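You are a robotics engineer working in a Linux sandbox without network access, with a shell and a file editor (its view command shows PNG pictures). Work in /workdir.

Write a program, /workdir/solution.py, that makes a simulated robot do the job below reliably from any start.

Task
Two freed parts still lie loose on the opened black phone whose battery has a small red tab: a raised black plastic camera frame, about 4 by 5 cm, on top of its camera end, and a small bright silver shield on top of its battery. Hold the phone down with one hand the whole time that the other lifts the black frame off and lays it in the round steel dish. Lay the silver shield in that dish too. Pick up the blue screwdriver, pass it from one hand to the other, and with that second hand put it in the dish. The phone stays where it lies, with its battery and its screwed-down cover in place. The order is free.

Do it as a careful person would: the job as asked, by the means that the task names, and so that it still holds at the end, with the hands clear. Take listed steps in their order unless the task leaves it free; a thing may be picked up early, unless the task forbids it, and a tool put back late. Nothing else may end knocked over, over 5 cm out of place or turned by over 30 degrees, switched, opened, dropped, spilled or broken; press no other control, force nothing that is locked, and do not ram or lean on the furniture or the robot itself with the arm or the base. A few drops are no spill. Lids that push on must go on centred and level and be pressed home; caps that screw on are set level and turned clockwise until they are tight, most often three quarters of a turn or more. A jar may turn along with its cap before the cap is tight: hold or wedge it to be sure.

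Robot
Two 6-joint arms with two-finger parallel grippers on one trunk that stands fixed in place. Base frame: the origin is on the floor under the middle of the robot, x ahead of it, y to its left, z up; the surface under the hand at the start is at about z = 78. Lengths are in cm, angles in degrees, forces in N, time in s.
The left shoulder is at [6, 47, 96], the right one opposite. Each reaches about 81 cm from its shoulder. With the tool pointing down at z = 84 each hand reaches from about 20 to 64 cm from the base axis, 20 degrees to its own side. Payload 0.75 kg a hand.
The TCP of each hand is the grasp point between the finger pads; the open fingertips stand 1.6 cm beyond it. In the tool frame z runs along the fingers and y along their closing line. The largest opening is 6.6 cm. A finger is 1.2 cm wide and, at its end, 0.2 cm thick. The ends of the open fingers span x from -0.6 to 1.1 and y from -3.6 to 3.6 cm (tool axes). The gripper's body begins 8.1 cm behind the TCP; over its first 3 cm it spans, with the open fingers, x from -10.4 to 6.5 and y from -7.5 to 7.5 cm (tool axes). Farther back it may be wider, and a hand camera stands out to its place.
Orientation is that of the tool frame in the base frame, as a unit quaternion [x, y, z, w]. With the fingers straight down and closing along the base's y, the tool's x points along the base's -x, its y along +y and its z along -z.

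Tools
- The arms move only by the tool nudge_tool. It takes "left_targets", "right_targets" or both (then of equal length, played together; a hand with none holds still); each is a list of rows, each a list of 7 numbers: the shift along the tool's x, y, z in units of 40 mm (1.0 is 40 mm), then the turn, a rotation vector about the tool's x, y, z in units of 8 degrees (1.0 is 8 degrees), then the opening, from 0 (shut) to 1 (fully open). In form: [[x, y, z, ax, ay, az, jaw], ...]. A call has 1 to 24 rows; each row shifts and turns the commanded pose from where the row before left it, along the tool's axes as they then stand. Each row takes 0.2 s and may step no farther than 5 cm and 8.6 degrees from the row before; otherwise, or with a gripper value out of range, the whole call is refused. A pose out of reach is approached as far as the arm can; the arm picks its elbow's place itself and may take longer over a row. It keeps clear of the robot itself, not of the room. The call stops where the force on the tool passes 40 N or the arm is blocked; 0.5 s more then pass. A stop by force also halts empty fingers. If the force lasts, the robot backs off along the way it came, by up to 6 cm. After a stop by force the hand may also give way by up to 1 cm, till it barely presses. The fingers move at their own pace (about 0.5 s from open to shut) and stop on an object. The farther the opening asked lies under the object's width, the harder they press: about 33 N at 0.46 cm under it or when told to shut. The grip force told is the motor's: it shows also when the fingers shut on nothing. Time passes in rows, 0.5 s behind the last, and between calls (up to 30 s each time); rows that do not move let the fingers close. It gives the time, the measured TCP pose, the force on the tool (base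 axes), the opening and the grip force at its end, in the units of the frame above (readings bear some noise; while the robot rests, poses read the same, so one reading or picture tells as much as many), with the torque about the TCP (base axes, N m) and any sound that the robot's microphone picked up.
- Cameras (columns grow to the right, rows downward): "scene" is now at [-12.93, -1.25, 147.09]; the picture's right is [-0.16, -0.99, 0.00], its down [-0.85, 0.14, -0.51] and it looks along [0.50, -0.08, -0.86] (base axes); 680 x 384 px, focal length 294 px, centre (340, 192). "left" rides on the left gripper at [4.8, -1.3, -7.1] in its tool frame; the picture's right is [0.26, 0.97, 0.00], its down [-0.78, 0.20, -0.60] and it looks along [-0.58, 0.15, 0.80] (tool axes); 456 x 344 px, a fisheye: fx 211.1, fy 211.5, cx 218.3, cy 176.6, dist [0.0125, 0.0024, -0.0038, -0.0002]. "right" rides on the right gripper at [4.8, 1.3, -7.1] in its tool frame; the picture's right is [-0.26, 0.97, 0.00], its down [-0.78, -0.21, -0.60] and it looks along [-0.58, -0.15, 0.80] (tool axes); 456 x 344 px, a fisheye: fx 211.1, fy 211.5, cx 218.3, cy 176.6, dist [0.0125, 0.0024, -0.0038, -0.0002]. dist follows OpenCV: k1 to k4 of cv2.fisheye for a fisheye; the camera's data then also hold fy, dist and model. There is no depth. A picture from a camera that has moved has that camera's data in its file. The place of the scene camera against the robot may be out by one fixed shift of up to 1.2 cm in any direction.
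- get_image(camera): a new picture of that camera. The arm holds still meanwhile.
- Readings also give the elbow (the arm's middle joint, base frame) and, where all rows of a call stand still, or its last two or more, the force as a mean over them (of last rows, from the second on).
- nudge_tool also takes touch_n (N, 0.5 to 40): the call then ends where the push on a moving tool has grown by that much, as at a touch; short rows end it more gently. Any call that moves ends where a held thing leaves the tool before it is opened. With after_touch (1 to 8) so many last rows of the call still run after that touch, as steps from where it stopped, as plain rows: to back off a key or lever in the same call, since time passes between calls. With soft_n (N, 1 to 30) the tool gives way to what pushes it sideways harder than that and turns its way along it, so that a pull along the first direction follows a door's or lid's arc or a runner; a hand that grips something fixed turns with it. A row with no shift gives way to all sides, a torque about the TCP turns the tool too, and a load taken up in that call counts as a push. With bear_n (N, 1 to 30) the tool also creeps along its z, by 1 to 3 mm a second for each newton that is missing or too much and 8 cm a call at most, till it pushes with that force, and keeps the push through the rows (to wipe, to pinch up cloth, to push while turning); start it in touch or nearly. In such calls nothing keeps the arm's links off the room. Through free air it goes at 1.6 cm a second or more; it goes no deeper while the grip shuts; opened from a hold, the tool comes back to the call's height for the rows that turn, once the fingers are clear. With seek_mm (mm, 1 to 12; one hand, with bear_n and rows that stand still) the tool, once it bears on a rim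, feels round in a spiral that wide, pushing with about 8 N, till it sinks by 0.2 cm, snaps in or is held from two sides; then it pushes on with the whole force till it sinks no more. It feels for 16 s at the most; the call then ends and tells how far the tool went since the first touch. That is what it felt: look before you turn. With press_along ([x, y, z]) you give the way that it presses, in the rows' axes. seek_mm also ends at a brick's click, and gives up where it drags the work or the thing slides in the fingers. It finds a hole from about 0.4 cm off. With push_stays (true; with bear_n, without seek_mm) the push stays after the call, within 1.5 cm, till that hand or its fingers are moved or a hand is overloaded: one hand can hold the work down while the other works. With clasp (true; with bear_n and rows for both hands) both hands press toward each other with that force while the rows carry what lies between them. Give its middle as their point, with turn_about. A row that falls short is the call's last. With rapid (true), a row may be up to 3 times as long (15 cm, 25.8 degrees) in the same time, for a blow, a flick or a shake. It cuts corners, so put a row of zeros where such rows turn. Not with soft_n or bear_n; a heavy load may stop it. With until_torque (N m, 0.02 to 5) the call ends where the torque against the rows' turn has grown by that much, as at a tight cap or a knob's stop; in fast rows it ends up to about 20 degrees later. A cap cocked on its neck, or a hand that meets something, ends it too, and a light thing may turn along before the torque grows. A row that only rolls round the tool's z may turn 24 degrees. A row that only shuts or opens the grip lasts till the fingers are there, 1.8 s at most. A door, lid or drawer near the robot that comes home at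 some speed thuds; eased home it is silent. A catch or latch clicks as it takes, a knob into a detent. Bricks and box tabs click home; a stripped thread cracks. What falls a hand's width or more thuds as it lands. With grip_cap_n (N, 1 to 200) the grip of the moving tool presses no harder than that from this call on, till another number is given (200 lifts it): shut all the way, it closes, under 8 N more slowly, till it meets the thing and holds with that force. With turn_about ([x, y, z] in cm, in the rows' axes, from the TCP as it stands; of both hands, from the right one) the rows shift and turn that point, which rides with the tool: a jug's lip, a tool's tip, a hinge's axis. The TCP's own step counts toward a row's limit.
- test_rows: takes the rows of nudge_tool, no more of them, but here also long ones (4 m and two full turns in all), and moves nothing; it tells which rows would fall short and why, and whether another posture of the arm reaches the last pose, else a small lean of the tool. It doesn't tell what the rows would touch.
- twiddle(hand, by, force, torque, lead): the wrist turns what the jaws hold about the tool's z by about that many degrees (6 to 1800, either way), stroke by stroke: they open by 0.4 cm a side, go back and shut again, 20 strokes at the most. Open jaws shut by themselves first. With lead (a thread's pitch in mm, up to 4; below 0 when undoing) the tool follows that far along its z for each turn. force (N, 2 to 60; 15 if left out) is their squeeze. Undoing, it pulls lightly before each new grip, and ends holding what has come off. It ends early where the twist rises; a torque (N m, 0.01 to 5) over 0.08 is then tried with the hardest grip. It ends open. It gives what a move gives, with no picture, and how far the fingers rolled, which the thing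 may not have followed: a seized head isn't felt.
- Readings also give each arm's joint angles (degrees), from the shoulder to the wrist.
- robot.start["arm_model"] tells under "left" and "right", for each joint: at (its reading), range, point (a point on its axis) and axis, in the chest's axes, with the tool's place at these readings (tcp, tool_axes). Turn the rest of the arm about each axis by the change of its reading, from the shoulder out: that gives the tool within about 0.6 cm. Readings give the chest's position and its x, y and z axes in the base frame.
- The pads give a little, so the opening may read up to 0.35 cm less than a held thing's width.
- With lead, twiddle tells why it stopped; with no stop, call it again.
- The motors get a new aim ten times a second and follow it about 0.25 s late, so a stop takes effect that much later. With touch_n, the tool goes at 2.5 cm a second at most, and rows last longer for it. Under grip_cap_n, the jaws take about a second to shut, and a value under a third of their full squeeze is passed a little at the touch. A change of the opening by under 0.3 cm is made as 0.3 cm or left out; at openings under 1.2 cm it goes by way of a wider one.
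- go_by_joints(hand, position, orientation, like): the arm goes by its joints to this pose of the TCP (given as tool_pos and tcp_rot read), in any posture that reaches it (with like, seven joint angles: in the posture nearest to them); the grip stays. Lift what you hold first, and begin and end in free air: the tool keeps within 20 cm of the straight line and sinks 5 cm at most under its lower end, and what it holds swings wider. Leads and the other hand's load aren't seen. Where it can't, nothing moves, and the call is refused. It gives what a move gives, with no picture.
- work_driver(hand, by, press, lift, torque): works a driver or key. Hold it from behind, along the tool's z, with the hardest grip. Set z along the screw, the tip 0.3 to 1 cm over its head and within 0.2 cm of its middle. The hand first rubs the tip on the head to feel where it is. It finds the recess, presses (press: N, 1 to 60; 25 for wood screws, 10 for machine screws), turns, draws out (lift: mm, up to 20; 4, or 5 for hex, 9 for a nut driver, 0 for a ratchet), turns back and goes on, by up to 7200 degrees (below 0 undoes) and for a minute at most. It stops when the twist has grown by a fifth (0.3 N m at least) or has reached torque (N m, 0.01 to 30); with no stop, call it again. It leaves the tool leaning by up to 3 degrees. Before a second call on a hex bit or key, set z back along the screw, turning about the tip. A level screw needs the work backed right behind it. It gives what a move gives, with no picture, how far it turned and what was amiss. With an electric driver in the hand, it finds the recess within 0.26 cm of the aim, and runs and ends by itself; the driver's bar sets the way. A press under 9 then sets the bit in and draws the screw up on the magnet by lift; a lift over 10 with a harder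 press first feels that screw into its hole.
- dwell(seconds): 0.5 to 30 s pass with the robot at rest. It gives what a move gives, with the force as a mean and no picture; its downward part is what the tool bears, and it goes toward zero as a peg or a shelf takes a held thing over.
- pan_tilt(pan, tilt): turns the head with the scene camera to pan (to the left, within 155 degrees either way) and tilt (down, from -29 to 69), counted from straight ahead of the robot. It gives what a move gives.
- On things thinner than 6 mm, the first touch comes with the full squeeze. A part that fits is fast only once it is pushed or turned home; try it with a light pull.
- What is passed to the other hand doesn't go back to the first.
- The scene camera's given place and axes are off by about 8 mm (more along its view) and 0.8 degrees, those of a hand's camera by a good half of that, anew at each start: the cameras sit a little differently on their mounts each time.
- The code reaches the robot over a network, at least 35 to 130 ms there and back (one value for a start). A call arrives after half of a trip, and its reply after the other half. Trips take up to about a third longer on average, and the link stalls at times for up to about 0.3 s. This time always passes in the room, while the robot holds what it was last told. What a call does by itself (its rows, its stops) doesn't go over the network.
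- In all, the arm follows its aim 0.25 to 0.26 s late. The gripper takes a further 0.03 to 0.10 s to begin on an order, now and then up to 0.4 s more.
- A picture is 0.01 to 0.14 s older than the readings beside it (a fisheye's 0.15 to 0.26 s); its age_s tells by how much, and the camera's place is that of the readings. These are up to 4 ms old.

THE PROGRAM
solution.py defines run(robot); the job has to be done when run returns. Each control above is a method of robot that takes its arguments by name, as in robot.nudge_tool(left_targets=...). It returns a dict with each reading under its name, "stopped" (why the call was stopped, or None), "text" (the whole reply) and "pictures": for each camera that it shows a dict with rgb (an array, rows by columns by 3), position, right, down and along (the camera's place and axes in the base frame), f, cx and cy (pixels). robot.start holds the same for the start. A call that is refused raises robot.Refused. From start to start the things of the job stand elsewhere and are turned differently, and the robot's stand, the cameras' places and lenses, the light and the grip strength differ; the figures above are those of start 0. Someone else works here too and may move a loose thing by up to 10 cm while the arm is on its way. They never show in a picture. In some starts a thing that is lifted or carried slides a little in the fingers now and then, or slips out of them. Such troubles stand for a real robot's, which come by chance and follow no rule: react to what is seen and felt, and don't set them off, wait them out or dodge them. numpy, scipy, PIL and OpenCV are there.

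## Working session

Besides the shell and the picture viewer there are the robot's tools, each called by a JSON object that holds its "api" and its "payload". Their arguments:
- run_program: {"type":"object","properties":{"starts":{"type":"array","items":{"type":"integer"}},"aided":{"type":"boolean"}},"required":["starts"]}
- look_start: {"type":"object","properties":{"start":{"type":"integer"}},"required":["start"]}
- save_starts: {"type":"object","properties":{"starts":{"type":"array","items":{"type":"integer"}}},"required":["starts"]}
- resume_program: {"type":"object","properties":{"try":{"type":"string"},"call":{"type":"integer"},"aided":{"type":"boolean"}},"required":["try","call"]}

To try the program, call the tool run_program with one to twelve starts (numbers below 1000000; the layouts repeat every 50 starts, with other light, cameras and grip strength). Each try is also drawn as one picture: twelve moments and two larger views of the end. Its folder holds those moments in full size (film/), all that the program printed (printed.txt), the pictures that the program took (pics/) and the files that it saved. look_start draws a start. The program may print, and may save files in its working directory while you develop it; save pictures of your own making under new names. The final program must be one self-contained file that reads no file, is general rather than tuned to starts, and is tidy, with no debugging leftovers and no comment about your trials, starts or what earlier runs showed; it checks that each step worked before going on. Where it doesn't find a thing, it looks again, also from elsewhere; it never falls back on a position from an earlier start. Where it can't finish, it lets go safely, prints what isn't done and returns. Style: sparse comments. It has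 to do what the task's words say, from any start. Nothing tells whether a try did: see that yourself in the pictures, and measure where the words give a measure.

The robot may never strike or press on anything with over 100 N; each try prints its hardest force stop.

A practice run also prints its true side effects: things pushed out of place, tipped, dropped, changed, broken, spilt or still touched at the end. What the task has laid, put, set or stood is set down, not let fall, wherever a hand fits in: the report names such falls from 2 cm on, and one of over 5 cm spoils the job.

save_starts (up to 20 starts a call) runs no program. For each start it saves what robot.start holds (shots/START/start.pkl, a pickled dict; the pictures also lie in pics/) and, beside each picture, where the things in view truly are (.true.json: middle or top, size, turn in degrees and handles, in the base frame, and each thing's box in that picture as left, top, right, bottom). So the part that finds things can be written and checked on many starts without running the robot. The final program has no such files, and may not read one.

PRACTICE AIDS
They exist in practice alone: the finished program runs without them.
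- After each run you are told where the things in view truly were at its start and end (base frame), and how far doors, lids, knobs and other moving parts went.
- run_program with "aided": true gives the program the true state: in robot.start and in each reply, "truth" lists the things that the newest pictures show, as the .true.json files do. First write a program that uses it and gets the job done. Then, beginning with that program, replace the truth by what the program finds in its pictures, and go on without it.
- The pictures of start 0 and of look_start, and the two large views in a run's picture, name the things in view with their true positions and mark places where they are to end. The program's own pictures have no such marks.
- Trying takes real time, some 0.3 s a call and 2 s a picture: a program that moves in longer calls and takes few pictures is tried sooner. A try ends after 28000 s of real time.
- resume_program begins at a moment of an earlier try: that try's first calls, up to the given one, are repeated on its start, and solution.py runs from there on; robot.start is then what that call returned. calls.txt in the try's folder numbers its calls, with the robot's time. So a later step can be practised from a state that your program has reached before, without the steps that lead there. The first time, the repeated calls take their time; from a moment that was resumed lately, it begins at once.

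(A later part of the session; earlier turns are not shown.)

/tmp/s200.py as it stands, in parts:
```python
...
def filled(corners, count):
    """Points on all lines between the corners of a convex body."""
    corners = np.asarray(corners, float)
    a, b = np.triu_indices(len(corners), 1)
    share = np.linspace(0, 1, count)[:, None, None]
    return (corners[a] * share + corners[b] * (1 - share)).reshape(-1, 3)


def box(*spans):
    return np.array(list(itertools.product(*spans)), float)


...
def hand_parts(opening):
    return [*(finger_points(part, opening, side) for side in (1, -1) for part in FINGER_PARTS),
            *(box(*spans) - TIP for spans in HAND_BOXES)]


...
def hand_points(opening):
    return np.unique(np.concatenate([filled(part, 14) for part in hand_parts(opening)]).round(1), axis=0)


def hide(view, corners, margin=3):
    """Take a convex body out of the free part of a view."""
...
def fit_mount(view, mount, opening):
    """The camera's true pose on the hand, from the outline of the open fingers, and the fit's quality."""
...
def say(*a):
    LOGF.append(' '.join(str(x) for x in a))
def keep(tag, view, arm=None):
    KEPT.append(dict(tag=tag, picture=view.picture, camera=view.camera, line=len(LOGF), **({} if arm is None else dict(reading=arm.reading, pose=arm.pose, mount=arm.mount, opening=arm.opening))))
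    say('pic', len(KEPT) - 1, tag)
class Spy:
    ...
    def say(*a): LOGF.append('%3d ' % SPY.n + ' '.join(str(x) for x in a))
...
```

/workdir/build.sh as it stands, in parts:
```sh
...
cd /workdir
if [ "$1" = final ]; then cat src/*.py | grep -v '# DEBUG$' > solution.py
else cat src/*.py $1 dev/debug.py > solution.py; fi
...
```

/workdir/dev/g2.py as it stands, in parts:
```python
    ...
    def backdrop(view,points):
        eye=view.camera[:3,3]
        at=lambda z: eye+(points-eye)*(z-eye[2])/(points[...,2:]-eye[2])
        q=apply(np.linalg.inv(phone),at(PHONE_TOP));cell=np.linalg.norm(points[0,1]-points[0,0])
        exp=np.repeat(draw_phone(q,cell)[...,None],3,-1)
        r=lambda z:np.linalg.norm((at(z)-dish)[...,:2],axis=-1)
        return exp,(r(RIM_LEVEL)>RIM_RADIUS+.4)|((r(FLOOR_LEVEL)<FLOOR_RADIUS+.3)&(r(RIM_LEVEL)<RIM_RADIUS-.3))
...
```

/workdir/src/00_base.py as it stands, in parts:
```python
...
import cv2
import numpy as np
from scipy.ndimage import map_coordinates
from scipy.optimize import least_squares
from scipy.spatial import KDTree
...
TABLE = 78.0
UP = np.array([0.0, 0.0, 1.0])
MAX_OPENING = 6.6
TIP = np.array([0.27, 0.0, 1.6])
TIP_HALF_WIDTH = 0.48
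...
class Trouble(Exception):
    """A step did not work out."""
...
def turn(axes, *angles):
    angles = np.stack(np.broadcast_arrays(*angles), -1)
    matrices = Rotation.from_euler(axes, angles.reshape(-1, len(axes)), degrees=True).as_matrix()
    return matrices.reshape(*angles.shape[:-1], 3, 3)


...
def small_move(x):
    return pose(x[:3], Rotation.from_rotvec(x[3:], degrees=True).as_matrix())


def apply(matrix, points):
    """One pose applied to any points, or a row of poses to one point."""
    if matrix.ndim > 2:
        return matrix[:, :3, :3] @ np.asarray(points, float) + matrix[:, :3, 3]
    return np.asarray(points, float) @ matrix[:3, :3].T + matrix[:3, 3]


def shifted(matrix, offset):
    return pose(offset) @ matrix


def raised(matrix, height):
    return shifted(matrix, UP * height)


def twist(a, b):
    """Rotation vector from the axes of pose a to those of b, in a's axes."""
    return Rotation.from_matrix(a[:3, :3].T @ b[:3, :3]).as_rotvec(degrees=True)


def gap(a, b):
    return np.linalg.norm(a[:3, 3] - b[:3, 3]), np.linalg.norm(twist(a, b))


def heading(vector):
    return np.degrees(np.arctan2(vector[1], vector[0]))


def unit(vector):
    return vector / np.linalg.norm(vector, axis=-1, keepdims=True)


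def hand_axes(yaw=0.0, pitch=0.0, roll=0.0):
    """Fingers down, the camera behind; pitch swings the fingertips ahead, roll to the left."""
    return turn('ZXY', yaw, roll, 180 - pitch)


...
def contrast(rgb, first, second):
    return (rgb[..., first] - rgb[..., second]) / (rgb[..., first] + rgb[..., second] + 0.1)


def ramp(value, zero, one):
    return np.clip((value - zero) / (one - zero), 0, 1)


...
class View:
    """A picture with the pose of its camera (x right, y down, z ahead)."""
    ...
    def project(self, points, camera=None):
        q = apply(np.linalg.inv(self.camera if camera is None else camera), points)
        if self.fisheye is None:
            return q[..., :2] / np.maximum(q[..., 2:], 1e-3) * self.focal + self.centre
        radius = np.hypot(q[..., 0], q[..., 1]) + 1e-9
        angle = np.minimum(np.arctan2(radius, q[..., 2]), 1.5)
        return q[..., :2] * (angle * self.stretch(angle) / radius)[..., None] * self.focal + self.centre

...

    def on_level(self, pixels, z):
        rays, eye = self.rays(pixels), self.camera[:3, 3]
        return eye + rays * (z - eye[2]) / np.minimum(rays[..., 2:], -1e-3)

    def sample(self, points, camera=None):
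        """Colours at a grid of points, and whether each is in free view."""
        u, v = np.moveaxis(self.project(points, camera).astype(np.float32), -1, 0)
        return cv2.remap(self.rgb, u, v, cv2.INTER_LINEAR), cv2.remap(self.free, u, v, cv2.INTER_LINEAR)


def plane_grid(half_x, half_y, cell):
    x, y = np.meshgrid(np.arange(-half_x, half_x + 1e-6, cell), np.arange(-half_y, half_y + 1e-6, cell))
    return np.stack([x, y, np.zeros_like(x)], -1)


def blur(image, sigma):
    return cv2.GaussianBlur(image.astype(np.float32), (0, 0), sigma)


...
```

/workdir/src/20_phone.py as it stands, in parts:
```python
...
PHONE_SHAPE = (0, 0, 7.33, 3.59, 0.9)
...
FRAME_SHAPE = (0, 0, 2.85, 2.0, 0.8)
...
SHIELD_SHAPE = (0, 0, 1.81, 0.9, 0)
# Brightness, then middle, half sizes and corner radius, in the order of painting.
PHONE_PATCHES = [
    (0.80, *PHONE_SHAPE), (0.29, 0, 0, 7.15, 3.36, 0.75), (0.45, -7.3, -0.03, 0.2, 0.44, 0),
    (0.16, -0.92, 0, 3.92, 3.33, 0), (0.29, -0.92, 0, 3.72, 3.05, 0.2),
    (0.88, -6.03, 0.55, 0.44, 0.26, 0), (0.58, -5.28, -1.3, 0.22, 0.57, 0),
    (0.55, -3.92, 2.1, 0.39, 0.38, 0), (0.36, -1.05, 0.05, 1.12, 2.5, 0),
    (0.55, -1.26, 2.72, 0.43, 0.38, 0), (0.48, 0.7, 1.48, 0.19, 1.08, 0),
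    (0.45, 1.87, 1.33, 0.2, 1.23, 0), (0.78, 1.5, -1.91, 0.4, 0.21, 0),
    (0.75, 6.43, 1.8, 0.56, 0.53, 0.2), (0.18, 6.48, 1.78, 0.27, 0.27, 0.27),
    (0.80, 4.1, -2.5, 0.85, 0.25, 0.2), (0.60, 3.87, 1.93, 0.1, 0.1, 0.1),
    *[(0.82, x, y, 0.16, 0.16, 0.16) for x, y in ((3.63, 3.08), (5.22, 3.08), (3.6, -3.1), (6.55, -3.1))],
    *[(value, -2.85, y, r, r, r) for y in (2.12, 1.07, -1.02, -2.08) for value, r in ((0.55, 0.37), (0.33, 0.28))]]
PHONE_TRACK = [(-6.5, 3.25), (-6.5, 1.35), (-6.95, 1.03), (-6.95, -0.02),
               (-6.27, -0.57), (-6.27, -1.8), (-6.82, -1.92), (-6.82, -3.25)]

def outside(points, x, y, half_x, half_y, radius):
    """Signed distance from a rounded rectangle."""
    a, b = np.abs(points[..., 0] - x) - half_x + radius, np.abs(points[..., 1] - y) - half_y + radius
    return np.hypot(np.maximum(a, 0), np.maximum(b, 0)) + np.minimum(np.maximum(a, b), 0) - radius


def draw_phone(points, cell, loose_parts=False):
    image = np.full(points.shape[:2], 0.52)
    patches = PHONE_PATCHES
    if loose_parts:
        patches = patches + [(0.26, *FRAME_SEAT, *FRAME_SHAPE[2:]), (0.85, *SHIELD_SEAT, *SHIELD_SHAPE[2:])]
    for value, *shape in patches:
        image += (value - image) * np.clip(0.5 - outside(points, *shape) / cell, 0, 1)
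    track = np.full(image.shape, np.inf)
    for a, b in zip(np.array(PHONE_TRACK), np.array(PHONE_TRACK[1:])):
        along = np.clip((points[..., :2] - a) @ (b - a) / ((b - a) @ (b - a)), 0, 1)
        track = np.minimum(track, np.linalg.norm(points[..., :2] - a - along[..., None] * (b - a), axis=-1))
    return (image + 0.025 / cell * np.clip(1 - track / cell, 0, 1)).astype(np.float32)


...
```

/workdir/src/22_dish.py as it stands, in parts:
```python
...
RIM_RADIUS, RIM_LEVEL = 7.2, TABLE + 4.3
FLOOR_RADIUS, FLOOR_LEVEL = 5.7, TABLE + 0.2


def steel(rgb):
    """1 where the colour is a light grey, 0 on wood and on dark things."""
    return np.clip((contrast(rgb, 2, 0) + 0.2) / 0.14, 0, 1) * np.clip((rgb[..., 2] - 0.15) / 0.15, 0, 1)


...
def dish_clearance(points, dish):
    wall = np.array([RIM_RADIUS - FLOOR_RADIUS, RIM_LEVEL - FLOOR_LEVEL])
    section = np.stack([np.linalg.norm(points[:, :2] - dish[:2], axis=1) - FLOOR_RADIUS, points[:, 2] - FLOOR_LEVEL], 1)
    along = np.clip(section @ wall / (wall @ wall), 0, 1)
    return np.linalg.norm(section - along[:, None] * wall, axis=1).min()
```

View /workdir/v/a.png

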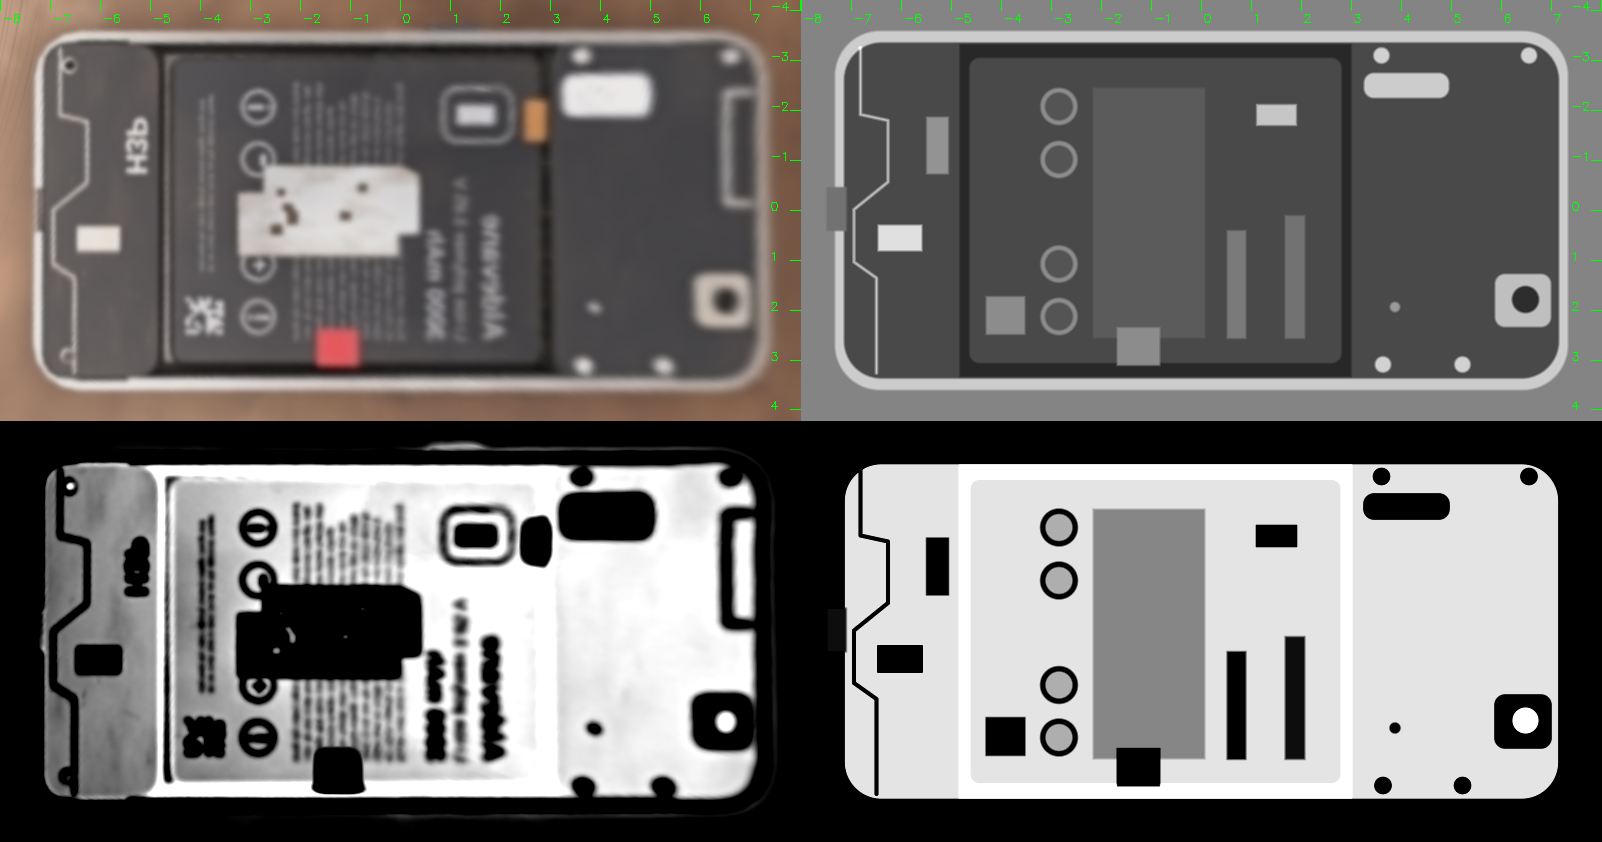

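```bash
cd /workdir && python3 - <<'EOF'
s=open('src/20_phone.py').read()
a=s.index('PHONE_PATCHES = [');b=s.index('PHONE_TRACK = ')
s=s[:a]+'''PHONE_PATCHES = [
    (0.80, *PHONE_SHAPE), (0.29, 0, 0, 7.15, 3.36, 0.75), (0.45, -7.3, -0.03, 0.2, 0.44, 0),
    (0.16, -0.92, 0, 3.92, 3.33, 0), (0.29, -0.92, 0, 3.72, 3.05, 0.2),
    (0.88, -6.03, 0.55, 0.44, 0.26, 0), (0.58, -5.28, -1.3, 0.22, 0.57, 0),
    (0.55, -3.92, 2.1, 0.39, 0.38, 0), (0.37, -3.85, -0.55, 0.16, 1.8, 0), (0.35, -1.05, 0.05, 1.12, 2.5, 0),
    (0.55, -1.26, 2.72, 0.43, 0.38, 0), (0.46, 0.7, 1.48, 0.19, 1.08, 0), (0.37, 1.2, 1.0, 0.12, 1.6, 0),
    (0.44, 1.85, 1.33, 0.18, 1.23, 0), (0.42, 1.53, -1.91, 0.77, 0.59, 0.3), (0.29, 1.53, -1.91, 0.62, 0.44, 0.2),
    (0.78, 1.5, -1.91, 0.4, 0.21, 0), (0.55, 2.7, -1.78, 0.23, 0.42, 0), (0.88, 4.14, -2.3, 0.89, 0.43, 0.2),
    (0.60, 6.8, -1.24, 0.38, 1.22, 0.1), (0.29, 6.85, -1.24, 0.28, 1.07, 0),
    (0.75, 6.43, 1.8, 0.56, 0.53, 0.2), (0.18, 6.48, 1.78, 0.27, 0.27, 0.27), (0.60, 3.87, 1.93, 0.1, 0.1, 0.1),
    *[(0.82, x, y, 0.16, 0.16, 0.16) for x, y in ((3.63, 3.08), (5.22, 3.08), (3.6, -3.1), (6.55, -3.1))],
    *[(value, -2.85, y, r, r, r) for y in (2.12, 1.07, -1.02, -2.08) for value, r in ((0.55, 0.37), (0.33, 0.28))]]
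'''+s[b:]
s=s.replace('''def draw_phone(''','''def within(distance, cell):
    return ramp(distance, cell / 2, -cell / 2)


def draw_phone(''')
s=s.replace("np.clip(0.5 - outside(points, *shape) / cell, 0, 1)","within(outside(points, *shape), cell)")
open('src/20_phone.py','w').write(s)
s=open('src/22_dish.py').read()
s=s.replace("np.clip((contrast(rgb, 2, 0) + 0.2) / 0.14, 0, 1) * np.clip((rgb[..., 2] - 0.15) / 0.15, 0, 1)","ramp(contrast(rgb, 0, 2), 0.19, 0.06) * ramp(rgb[..., 2], 0.15, 0.3)")
s=s.replace("FLOOR_RADIUS, FLOOR_LEVEL = 5.7, TABLE + 0.2\n","FLOOR_RADIUS, FLOOR_LEVEL = 5.7, TABLE + 0.2\nFLARE = (RIM_RADIUS - FLOOR_RADIUS) / (RIM_LEVEL - FLOOR_LEVEL)\n")
s=s.replace("np.stack([np.linalg.norm(points[:, :2] - dish[:2], axis=1) - FLOOR_RADIUS,","np.stack([across(points - dish) - FLOOR_RADIUS,")
open('src/22_dish.py','w').write(s)
s=open('src/00_base.py').read()
s=s.replace('''def hand_axes(''','''def across(vector):
    """Length as seen from above."""
    return np.hypot(vector[..., 0], vector[..., 1])


def hand_axes(''')
s=s.replace('''    return np.degrees(np.arctan2(vector[1], vector[0]))''','''    return np.degrees(np.arctan2(vector[1], vector[0]))''')
s=s.replace('''    def on_level(self, pixels, z):
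        rays, eye = self.rays(pixels), self.camera[:3, 3]
        return eye + rays * (z - eye[2]) / np.minimum(rays[..., 2:], -1e-3)
''','''    def on_level(self, points, z):
        """Where the lines of sight through the points reach a height."""
        eye = self.camera[:3, 3]
        return eye + (points - eye) * (z - eye[2]) / (points[..., 2:] - eye[2])
''')
s=s.replace('''    return pose(offset) @ matrix
''','''    return pose(offset) @ matrix
''')
s=s.replace('''def twist(a, b):''','''def backed(hand, distance):
    return hand @ pose(-UP * distance)


def twist(a, b):''')
s=s.replace("UP = np.array([0.0, 0.0, 1.0])\n","UP = np.array([0.0, 0.0, 1.0])\nFLAT = np.array([1.0, 1.0, 0.0])\n")
s=s.replace("import numpy as np\n","import numpy as np\nfrom numpy.linalg import inv, norm\n")
open('src/00_base.py','w').write(s)
import glob
for f in glob.glob('src/*.py'):
    s=open(f).read().replace('np.linalg.inv(','inv(').replace('np.linalg.norm(','norm(');open(f,'w').write(s)
EOF
cat > src/24_things.py <<'EOF'
# ---------------------------------------------------------------- the loose things

def blueness(colour):
    return ramp(contrast(colour, 2, 1), 0.03, 0.13) * ramp(contrast(colour, 0, 1), -0.2, -0.1)


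def darkness(colour):
    return ramp(colour.mean(-1), 0.46, 0.27) * ramp(contrast(colour, 0, 2), 0.2, 0.12) * (1 - blueness(colour))


def silveriness(colour):
    return np.maximum(colour[..., 2] - 1.5 * np.maximum(colour[..., 0] - colour[..., 2], 0), 0.3)


def standing_out(image, seen, cell):
    """1 just inside a bright patch's edge and -1 just outside it."""
    near, wide = (blur(image * seen, s / cell) / (blur(seen, s / cell) + 1e-4) for s in (0.06, 0.3))
    return np.tanh((near - wide) / 0.015)


class Thing:
    """Something that goes into the dish. Its frame lies in its middle, with x along its length.

    It is found by laying its weights over the evidence in a picture from above.
    Its grips are rows of: place along x, turn of the hand, width there, and a cost.
    """

    def __init__(self):
        self.pose = self.guess = None
        self.laid = False

    @functools.cached_property
    def body(self):
        _, _, half_x, half_y, radius = self.shape
        x, y = half_x - 0.2 * radius, half_y - 0.2 * radius
        return filled(box((-x, x), (-y, y), (-self.thickness / 2, self.thickness / 2)), 3)

    def match(self, view, guess, reach, yaws, cell, backdrop):
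        """The best pose near a guess and its score. backdrop(view, points) tells what else is there."""
        half, reach = cell * np.ceil(np.array([norm(self.body, axis=1).max() + 0.7, reach]) / cell)
        points = apply(guess, plane_grid(half + reach, half + reach, cell))
        colour, seen = view.sample(points)
        expected, usable = backdrop(view, points)
        seen = (seen * usable).astype(np.float32)
        evidence = (np.dstack(self.evidence(colour, seen, expected, cell)) * seen[..., None]).astype(np.float32)
        best = (guess, -np.inf)
        for yaw in yaws:
            weights = np.dstack(self.weights(plane_grid(half, half, cell) @ turn('z', yaw), cell))
            score = cv2.matchTemplate(evidence, weights.astype(np.float32), cv2.TM_CCORR) * cell ** 2
            _, value, _, (i, j) = cv2.minMaxLoc(score)
            if value > best[1]:
                best = (guess @ pose((i * cell - reach, j * cell - reach, 0), turn('z', yaw)), value)
        return best


class Frame(Thing):
    name, shape, thickness, squeeze, least_score = 'black frame', FRAME_SHAPE, 0.4, 8, 0.9
    grips = [(0, 0, 4.0, 0), (-1, 0, 4.0, 0.4), (1, 0, 4.0, 0.4), (0, 90, 5.7, 1)]
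    window, bar = (-0.37, 0, 1.02, 1.68, 0), (1.52, -1.3, 0.86, 0.2, 0)

    def evidence(self, colour, seen, expected, cell):
        dark, model = (blur(darkness(image), 0.08 / cell) for image in (colour, expected))
        return np.maximum(dark - model, 0), np.maximum(model - dark, 0), 1 - np.maximum(dark, model)

    def weights(self, points, cell):
        edge = outside(points, *self.shape)
        bar = within(outside(points, *self.bar), cell)
        solid = within(edge, cell) - within(outside(points, *self.window), cell)
        return 1.5 * solid - 0.5 * within(edge - 0.7, cell), 2 * bar, bar - solid


class Shield(Thing):
    name, shape, thickness, squeeze, least_score = 'silver shield', SHIELD_SHAPE, 0.1, 5, 1.6
    grips = [(0, 0, 1.8, 0), (-0.7, 0, 1.8, 0.4), (0.7, 0, 1.8, 0.4), (0, 90, 3.6, 1)]

    def evidence(self, colour, seen, expected, cell):
        silver = silveriness(colour)
        return standing_out(silver, seen, cell), ramp(silver, 0.45, 0.32)

    def weights(self, points, cell):
        edge = outside(points, *self.shape[:4], 0.6)
        return 2 * within(edge, cell) - within(edge + 0.3, cell) - within(edge - 0.25, cell), -within(edge, cell)


class Driver(Thing):
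    name, shape, thickness, squeeze, least_score = 'blue screwdriver', (0, 0, 4.15, 0.5, 0.5), 1.0, 20, 2.5
    grips = [(2.35, 0, 0.95, 0), (-2, 0, 1.0, 0), (-0.5, 0, 1.0, 0)]
    # The handle's radius along its length, the light ring on it, and the end of the shaft.
    profile = np.array([(-4.15, 0.3), (-3.9, 0.52), (0.3, 0.49), (1.05, 0.41), (2, 0.48), (2.9, 0.47), (4.15, 0.22)]).T
    ring, tip = -3.05, 7.05
    body = filled(np.r_[box([-4.1, 3], (-0.4, 0.4), (-0.4, 0.4)), [(tip, 0, 0)]], 4)

    def evidence(self, colour, seen, expected, cell):
        return blueness(colour), standing_out(silveriness(colour), seen, cell)

    def weights(self, points, cell):
        x, y = points[..., 0], np.abs(points[..., 1])
        edge = np.maximum(y - np.interp(x, *self.profile), np.abs(x) - self.shape[2])
        handle = within(edge, cell) * (1 - within(np.abs(x - self.ring) - 0.08, cell))
        shaft = within(np.maximum(self.shape[2] - x, x - self.tip), cell)
        return 2 * handle - within(edge - 0.6, cell), shaft * (2 * within(y - 0.12, cell) - within(y - 0.24, cell))

    def align(self, view, guess, leeway):
        """Its pose in the air, fitted to the handle's silhouette, and the share of that which agrees."""
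        rows, columns = np.indices(view.free.shape)[:, ::2, ::2]
        rays = view.rays(np.dstack([columns, rows]))

        def off_axis(driver):
            eye, sight = apply(inv(driver), view.camera[:3, 3]), rays @ driver[:3, :3]
            depth = -(sight[..., 1:] @ eye[1:]) / ((sight[..., 1:] ** 2).sum(-1) + 1e-9)
            x = np.clip(eye[0] + depth * sight[..., 0], -3.65, 3.95)
            return norm(np.cross(x[..., None] * [1, 0, 0] - eye, sight), axis=-1) - np.interp(x, *self.profile)

        def moved(x):
            return guess @ small_move([*x[:3], 0, *x[3:]])

        usable = (view.free * (1 - darkness(view.rgb)))[::2, ::2] * (off_axis(guess) < 3 * leeway[0] + 1)
        blue = blueness(view.rgb)[::2, ::2] * usable
        x = np.zeros(5)
        for sigma in (10, 4, 1):
            def misfit(x):
                error = blur(within(off_axis(moved(x)), 0.15) * usable - blue, sigma)[::sigma, ::sigma]
                return np.r_[error.ravel() * sigma, x / leeway]

            x = least_squares(misfit, x, jac=functools.partial(slopes, misfit, leeway / 30), max_nfev=8).x
        drawn = (off_axis(moved(x)) < 0) * usable
        return moved(x), np.minimum(drawn, blue).sum() / max(np.maximum(drawn, blue * (off_axis(moved(x)) < 1)).sum(), 50)


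def slopes(function, steps, x):
    here = function(x)
    return np.array([(function(x + step) - here) / step.sum() for step in np.diag(steps)]).T


EOF
cat > src/30_arm.py <<'EOF'
# ---------------------------------------------------------------- the arms

class Arm:
    """One arm. Its readings are off, so it keeps a correction that the hand camera updates."""

    def __init__(self, robot, name):
        self.robot, self.name = robot, name
        self.side = 1 if name == 'left' else -1
        self.partner = None
        model = robot.start['arm_model'][name]
        shoulder, elbow, wrist, tcp = np.array([*(model['point'][i] for i in (1, 3, 5)), model['tcp']])
        self.shoulder = shoulder + robot.start['chest position']
        self.upper, self.fore = norm(elbow - shoulder), norm(wrist - elbow)
        self.wrist = -TIP - UP * norm(tcp - wrist)
        self.slip, self.lean, self.spin = np.zeros(3), np.eye(3), np.eye(3)
        # Each joint stays behind its command by a sag and, along its way, by a friction term.
        self.lag = np.array([[0, 0.15], [-0.68, 1.05], [0.3, 0.45], [0.08, 0.12], [-0.27, 0.25], [0.03, 0.2]])
        self.doubt = np.tile(np.diag([0.03, 0.015]), (6, 1, 1))
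        self.read(robot.start)
        self.command = self.reading
        self.adrift = False
        self.jaw = MAX_OPENING
        self.load = self.held = self.width = None
        view = View(robot.start['pictures'][name])
        given = inv(self.reading) @ view.camera
        mount, quality = fit_mount(view, given, self.opening)
        self.mount = mount if quality > 0.6 else given
        say('mount', name, round(quality, 2))  # DEBUG

    # ------------------------------------------------------------ where it is

    def read(self, reply):
        axes = Rotation.from_quat(reply[self.name + '_tcp_rot']).as_matrix()
        self.reading = pose(reply[self.name + '_tool_pos'], axes) @ pose(TIP)
        self.opening = reply[self.name + '_grip_width']
        self.force = np.array(reply.get(self.name + '_mean force', reply[self.name + '_wrist_force']))  # DEBUG

    def note(self, reply):
        """Take in a reply for both arms; raises Trouble if it tells of a stop or a lost load."""
        trouble = reply['stopped']
        for arm in (self, self.partner):
            arm.read(reply)
            if reply['stopped']:
                arm.command = arm.reading
            if arm.load and arm.opening < arm.width - 0.45:
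                trouble = f'the {arm.load.name} slipped out of the {arm.name} hand'
                arm.let_go()
        if trouble:
            raise Trouble(trouble)

    def let_go(self):
        self.load.guess = (self.pose @ self.held)[:3, 3]
        self.load = None

    @property
    def pose(self):
        return pose(self.reading[:3, 3] + self.slip, self.lean @ self.reading[:3, :3] @ self.spin)

    @property
    def place(self):
        return self.pose[:3, 3]

    def points(self):
        """The hand and its load, in the hand's frame."""
        points = hand_points(round(self.opening, 1))
        return np.r_[points, apply(self.held, self.load.body)] if self.load else points

    def as_read(self, target):
        return pose(target[..., :3, 3] - self.slip, self.lean.T @ target[..., :3, :3] @ self.spin.T)

    def correct(self, true_pose):
        self.slip = true_pose[:3, 3] - self.reading[:3, 3]
        self.lean = Rotation.from_rotvec(np.cross(self.reading[:3, 2], true_pose[:3, 2])).as_matrix()
        self.spin = (self.lean @ self.reading[:3, :3]).T @ true_pose[:3, :3]

    def look(self):
        self.note(self.robot.dwell(seconds=0.5))
        view = View(self.robot.get_image(camera=self.name)['pictures'][self.name], self.pose @ self.mount)
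        for part in hand_parts(self.opening)[:4]:
            hide(view, apply(self.pose, part))
        keep(self.name, view, self)  # DEBUG
        return view

    # ------------------------------------------------------------ its joints

    def joints(self, hand):
        """Waist, upper arm from upright, elbow, and the wrist's roll, bend and roll."""
        x, y, z = (apply(hand, self.wrist) - self.shoulder).T
        out = np.hypot(x, y)
        a, b = self.upper, self.fore
        span = np.clip(np.hypot(out, z), abs(a - b) + 1, a + b - 1e-6)
        at_shoulder, elbow = np.degrees(np.arccos([(a * a + span * span - b * b) / (2 * a * span),
                                                   (span * span - a * a - b * b) / (2 * a * b)]))
        waist, lean = heading((x, y)), heading((z, out)) - at_shoulder
        m = (turn('YZ', 90 - lean - elbow, -waist) @ hand[..., :3, :3] @ turn('y', -90)).T
        return np.array([waist, lean, elbow, heading((-m[0, 2], m[0, 1])),
                         np.degrees(np.arccos(np.clip(m[0, 0], -1, 1))), heading((m[2, 0], m[1, 0]))])

    def hand_at(self, joints):
        waist, lean, elbow = joints[:3]
        forearm = turn('ZY', waist, lean + elbow - 90)
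        axes = forearm @ turn('XYX', *joints[3:]) @ turn('y', 90)
        wrist = self.shoulder + self.upper * turn('ZY', waist, lean)[:, 2] + self.fore * forearm[:, 0]
        return pose(wrist - axes @ self.wrist, axes)

    def effort(self, target):
        """0 where the arm holds the pose at ease, 4 at its limits and infinite beyond them."""
        _, lean, elbow, roll, bend, spin = self.joints(self.as_read(target))
        strain = np.max([0 * lean, (lean - 66) / 12, (56 - elbow) / 32, (elbow - 140) / 20, (abs(roll) - 70) / 60,
                         (35 - bend) / 23, (bend - 105) / 15, (abs(spin) - 145) / 22], axis=0)
        return np.where(strain < 1, 4 * strain ** 2, np.inf)

    def drawn_in(self, hand):
        out = apply(hand, self.wrist) - self.shoulder
        return shifted(hand, -unit(out) * max(0, norm(out) - (self.upper + self.fore - 1)))

    def path(self, start, end, step):
        """Straight for the fingertips, while the hand turns as its joints would turn it."""
        first, last = self.joints(start), self.joints(end)
        length, angle = gap(start, end)
        count = int(np.ceil(max(length / step, angle / 6, np.abs(last - first).max() / 6, 1)))
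        return [self.drawn_in(pose(start[:3, 3] + (end[:3, 3] - start[:3, 3]) * share,
                                   self.hand_at(first + (last - first) * share)[:3, :3]))
                for share in np.arange(1, count + 1) / count]

    def commands(self, path):
        """Poses to command so that the joints, for all their friction, follow the path."""
        anchor = self.joints(self.reading)
        lead = self.joints(self.command) - anchor
        lead = np.clip(lead, self.lag @ [1, -1], self.lag @ [1, 1])
        way = np.zeros(6)
        result = []
        for point in path:
            joints = self.joints(point)
            moving = np.abs(joints - anchor) > 0.06
            way[moving] = np.sign(joints - anchor)[moving]
            lead[moving] = (self.lag[:, 0] + way * self.lag[:, 1])[moving]
            anchor[moving] = joints[moving]
            result.append(self.hand_at(joints + lead))
        return result, way

    def learn_lag(self, before, way):
        after = self.joints(self.reading)
        if self.adrift:
            self.command = pose(self.hand_at(after + self.lag[:, 0] + way * self.lag[:, 1])[:3, 3], self.command[:3, :3])
            self.doubt[:, 0, 0] += 0.05
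            self.adrift = False
            return
        lag = np.clip(self.joints(self.command) - after, -3, 3)
        for j in np.flatnonzero((after - before) * way > 0.15):
            row = np.array([1, way[j]])
            self.doubt[j] += np.diag([0.003, 0.0005])
            gain = self.doubt[j] @ row / (row @ self.doubt[j] @ row + 0.06)
            self.lag[j] += gain * (lag[j] - row @ self.lag[j])
            self.doubt[j] -= np.outer(gain, row @ self.doubt[j])

    # ------------------------------------------------------------ moving

    def play(self, commands, rest=0, **options):
        poses = [self.command]
        for goal in commands:
            start = poses[-1]
            length, angle = gap(start, goal)
            count = int(np.ceil(max(length / 4.4, angle / 8.2, 1)))
            poses += [pose(start[:3, 3] + (goal[:3, 3] - start[:3, 3]) * k / count,
                           start[:3, :3] @ Rotation.from_rotvec(twist(start, goal) * k / count, True).as_matrix())
                      for k in range(1, count + 1)]
        poses += poses[-1:] * rest
        for first in range(0, len(poses) - 1, 24):
            part = poses[first:first + 25]
            tools = [p @ pose(-TIP) for p in part]
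            rows = [[*(inv(a) @ b)[:3, 3] / 4, *twist(a, b) / 8, self.jaw / MAX_OPENING] for a, b in zip(tools, tools[1:])]
            try:
                reply = self.robot.nudge_tool(**{self.name + '_targets': np.round(rows, 5).tolist()}, **options)
            except self.robot.Refused as refusal:
                raise Trouble(f'a move was refused: {refusal}') from refusal
            self.command = part[-1]
            self.note(reply)
            if 'as far as the arm can' in reply['text']:
                self.command = self.reading
                raise Trouble(f'the {self.name} arm fell short')

    def move(self, *targets, step=2.5, free=True):
        """Through the targets, to the last one. In free air it learns the joints' lag."""
        path = [self.reading]
        for target in targets:
            path += self.path(path[-1], self.drawn_in(self.as_read(target)), step)
        before = self.joints(self.reading)
        commands, way = self.commands(path[1:])
        self.play(commands, rest=2)
        say('move', self.name, 'to', targets[-1][:3, 3], 'off', self.place - targets[-1][:3, 3], round(gap(self.pose, targets[-1])[1], 1), 'F', self.force, 'w', self.opening, 'effort', self.effort(targets[-1]).round(2))  # DEBUG
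        if free:
            self.learn_lag(before, way)

    def settle(self, target, within=0.25, step=1.0):
        """Move to a target, and again while the fingertips are off it."""
        for _ in range(3):
            self.move(target, step=step)
            if across(self.place - target[:3, 3]) < within and abs(self.place[2] - target[2, 3]) < 2 * within:
                return

    def leaning(self, hand, angle):
        """Shoulder and elbow turned on as a load from above would turn them: about 5 N a degree."""
        return self.hand_at(self.joints(hand) + angle * np.array([0, 1, 0.3, 0, 0, 0]))

    def touch_down(self, target):
        """Lower the fingertips to a surface near the target's height, until they bear on it lightly."""
        self.move(raised(target, 0.05), step=0.3, free=False)
        for _ in range(5):
            before = self.place[2]
            self.play([self.leaning(self.command, share) for share in (0.25, 0.5)], rest=1)
            say('press', self.name, self.place - target[:3, 3], 'F', self.force)  # DEBUG
            if before - self.place[2] < 0.2:
                return
        raise Trouble('the fingertips met nothing')

    def keep_pressing(self, force):
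        way = unit(self.leaning(self.reading, 1)[:3, 3] - self.reading[:3, 3]) @ self.reading[:3, :3]
        self.adrift = True
        self.play([], 5, bear_n=force, push_stays=True, press_along=way.round(4).tolist())
        say('bear', self.name, self.place, self.force)  # DEBUG

    def set_jaw(self, opening, squeeze=20):
        self.jaw = float(np.clip(opening, 0, MAX_OPENING))
        for _ in range(4):
            before = self.opening
            self.play([], 4, grip_cap_n=squeeze)
            if abs(self.opening - self.jaw) < 0.2 or abs(self.opening - before) < 0.05:
                break
        say('jaw', self.name, opening, self.opening)  # DEBUG

    def grasp(self, thing, held, width):
        """Shut on a thing and check that the fingers stop at its width."""
        self.set_jaw(0, thing.squeeze)
        if not -0.3 < self.opening - width < 0.45:
            found = self.opening
            self.set_jaw(width + 1.2)
            raise Trouble(f'the {self.name} hand missed the {thing.name} (opening {found} cm)')
        self.load, self.held, self.width = thing, held, self.opening
        thing.pose, thing.laid = None, False


EOF
```

```text
(no output)
```

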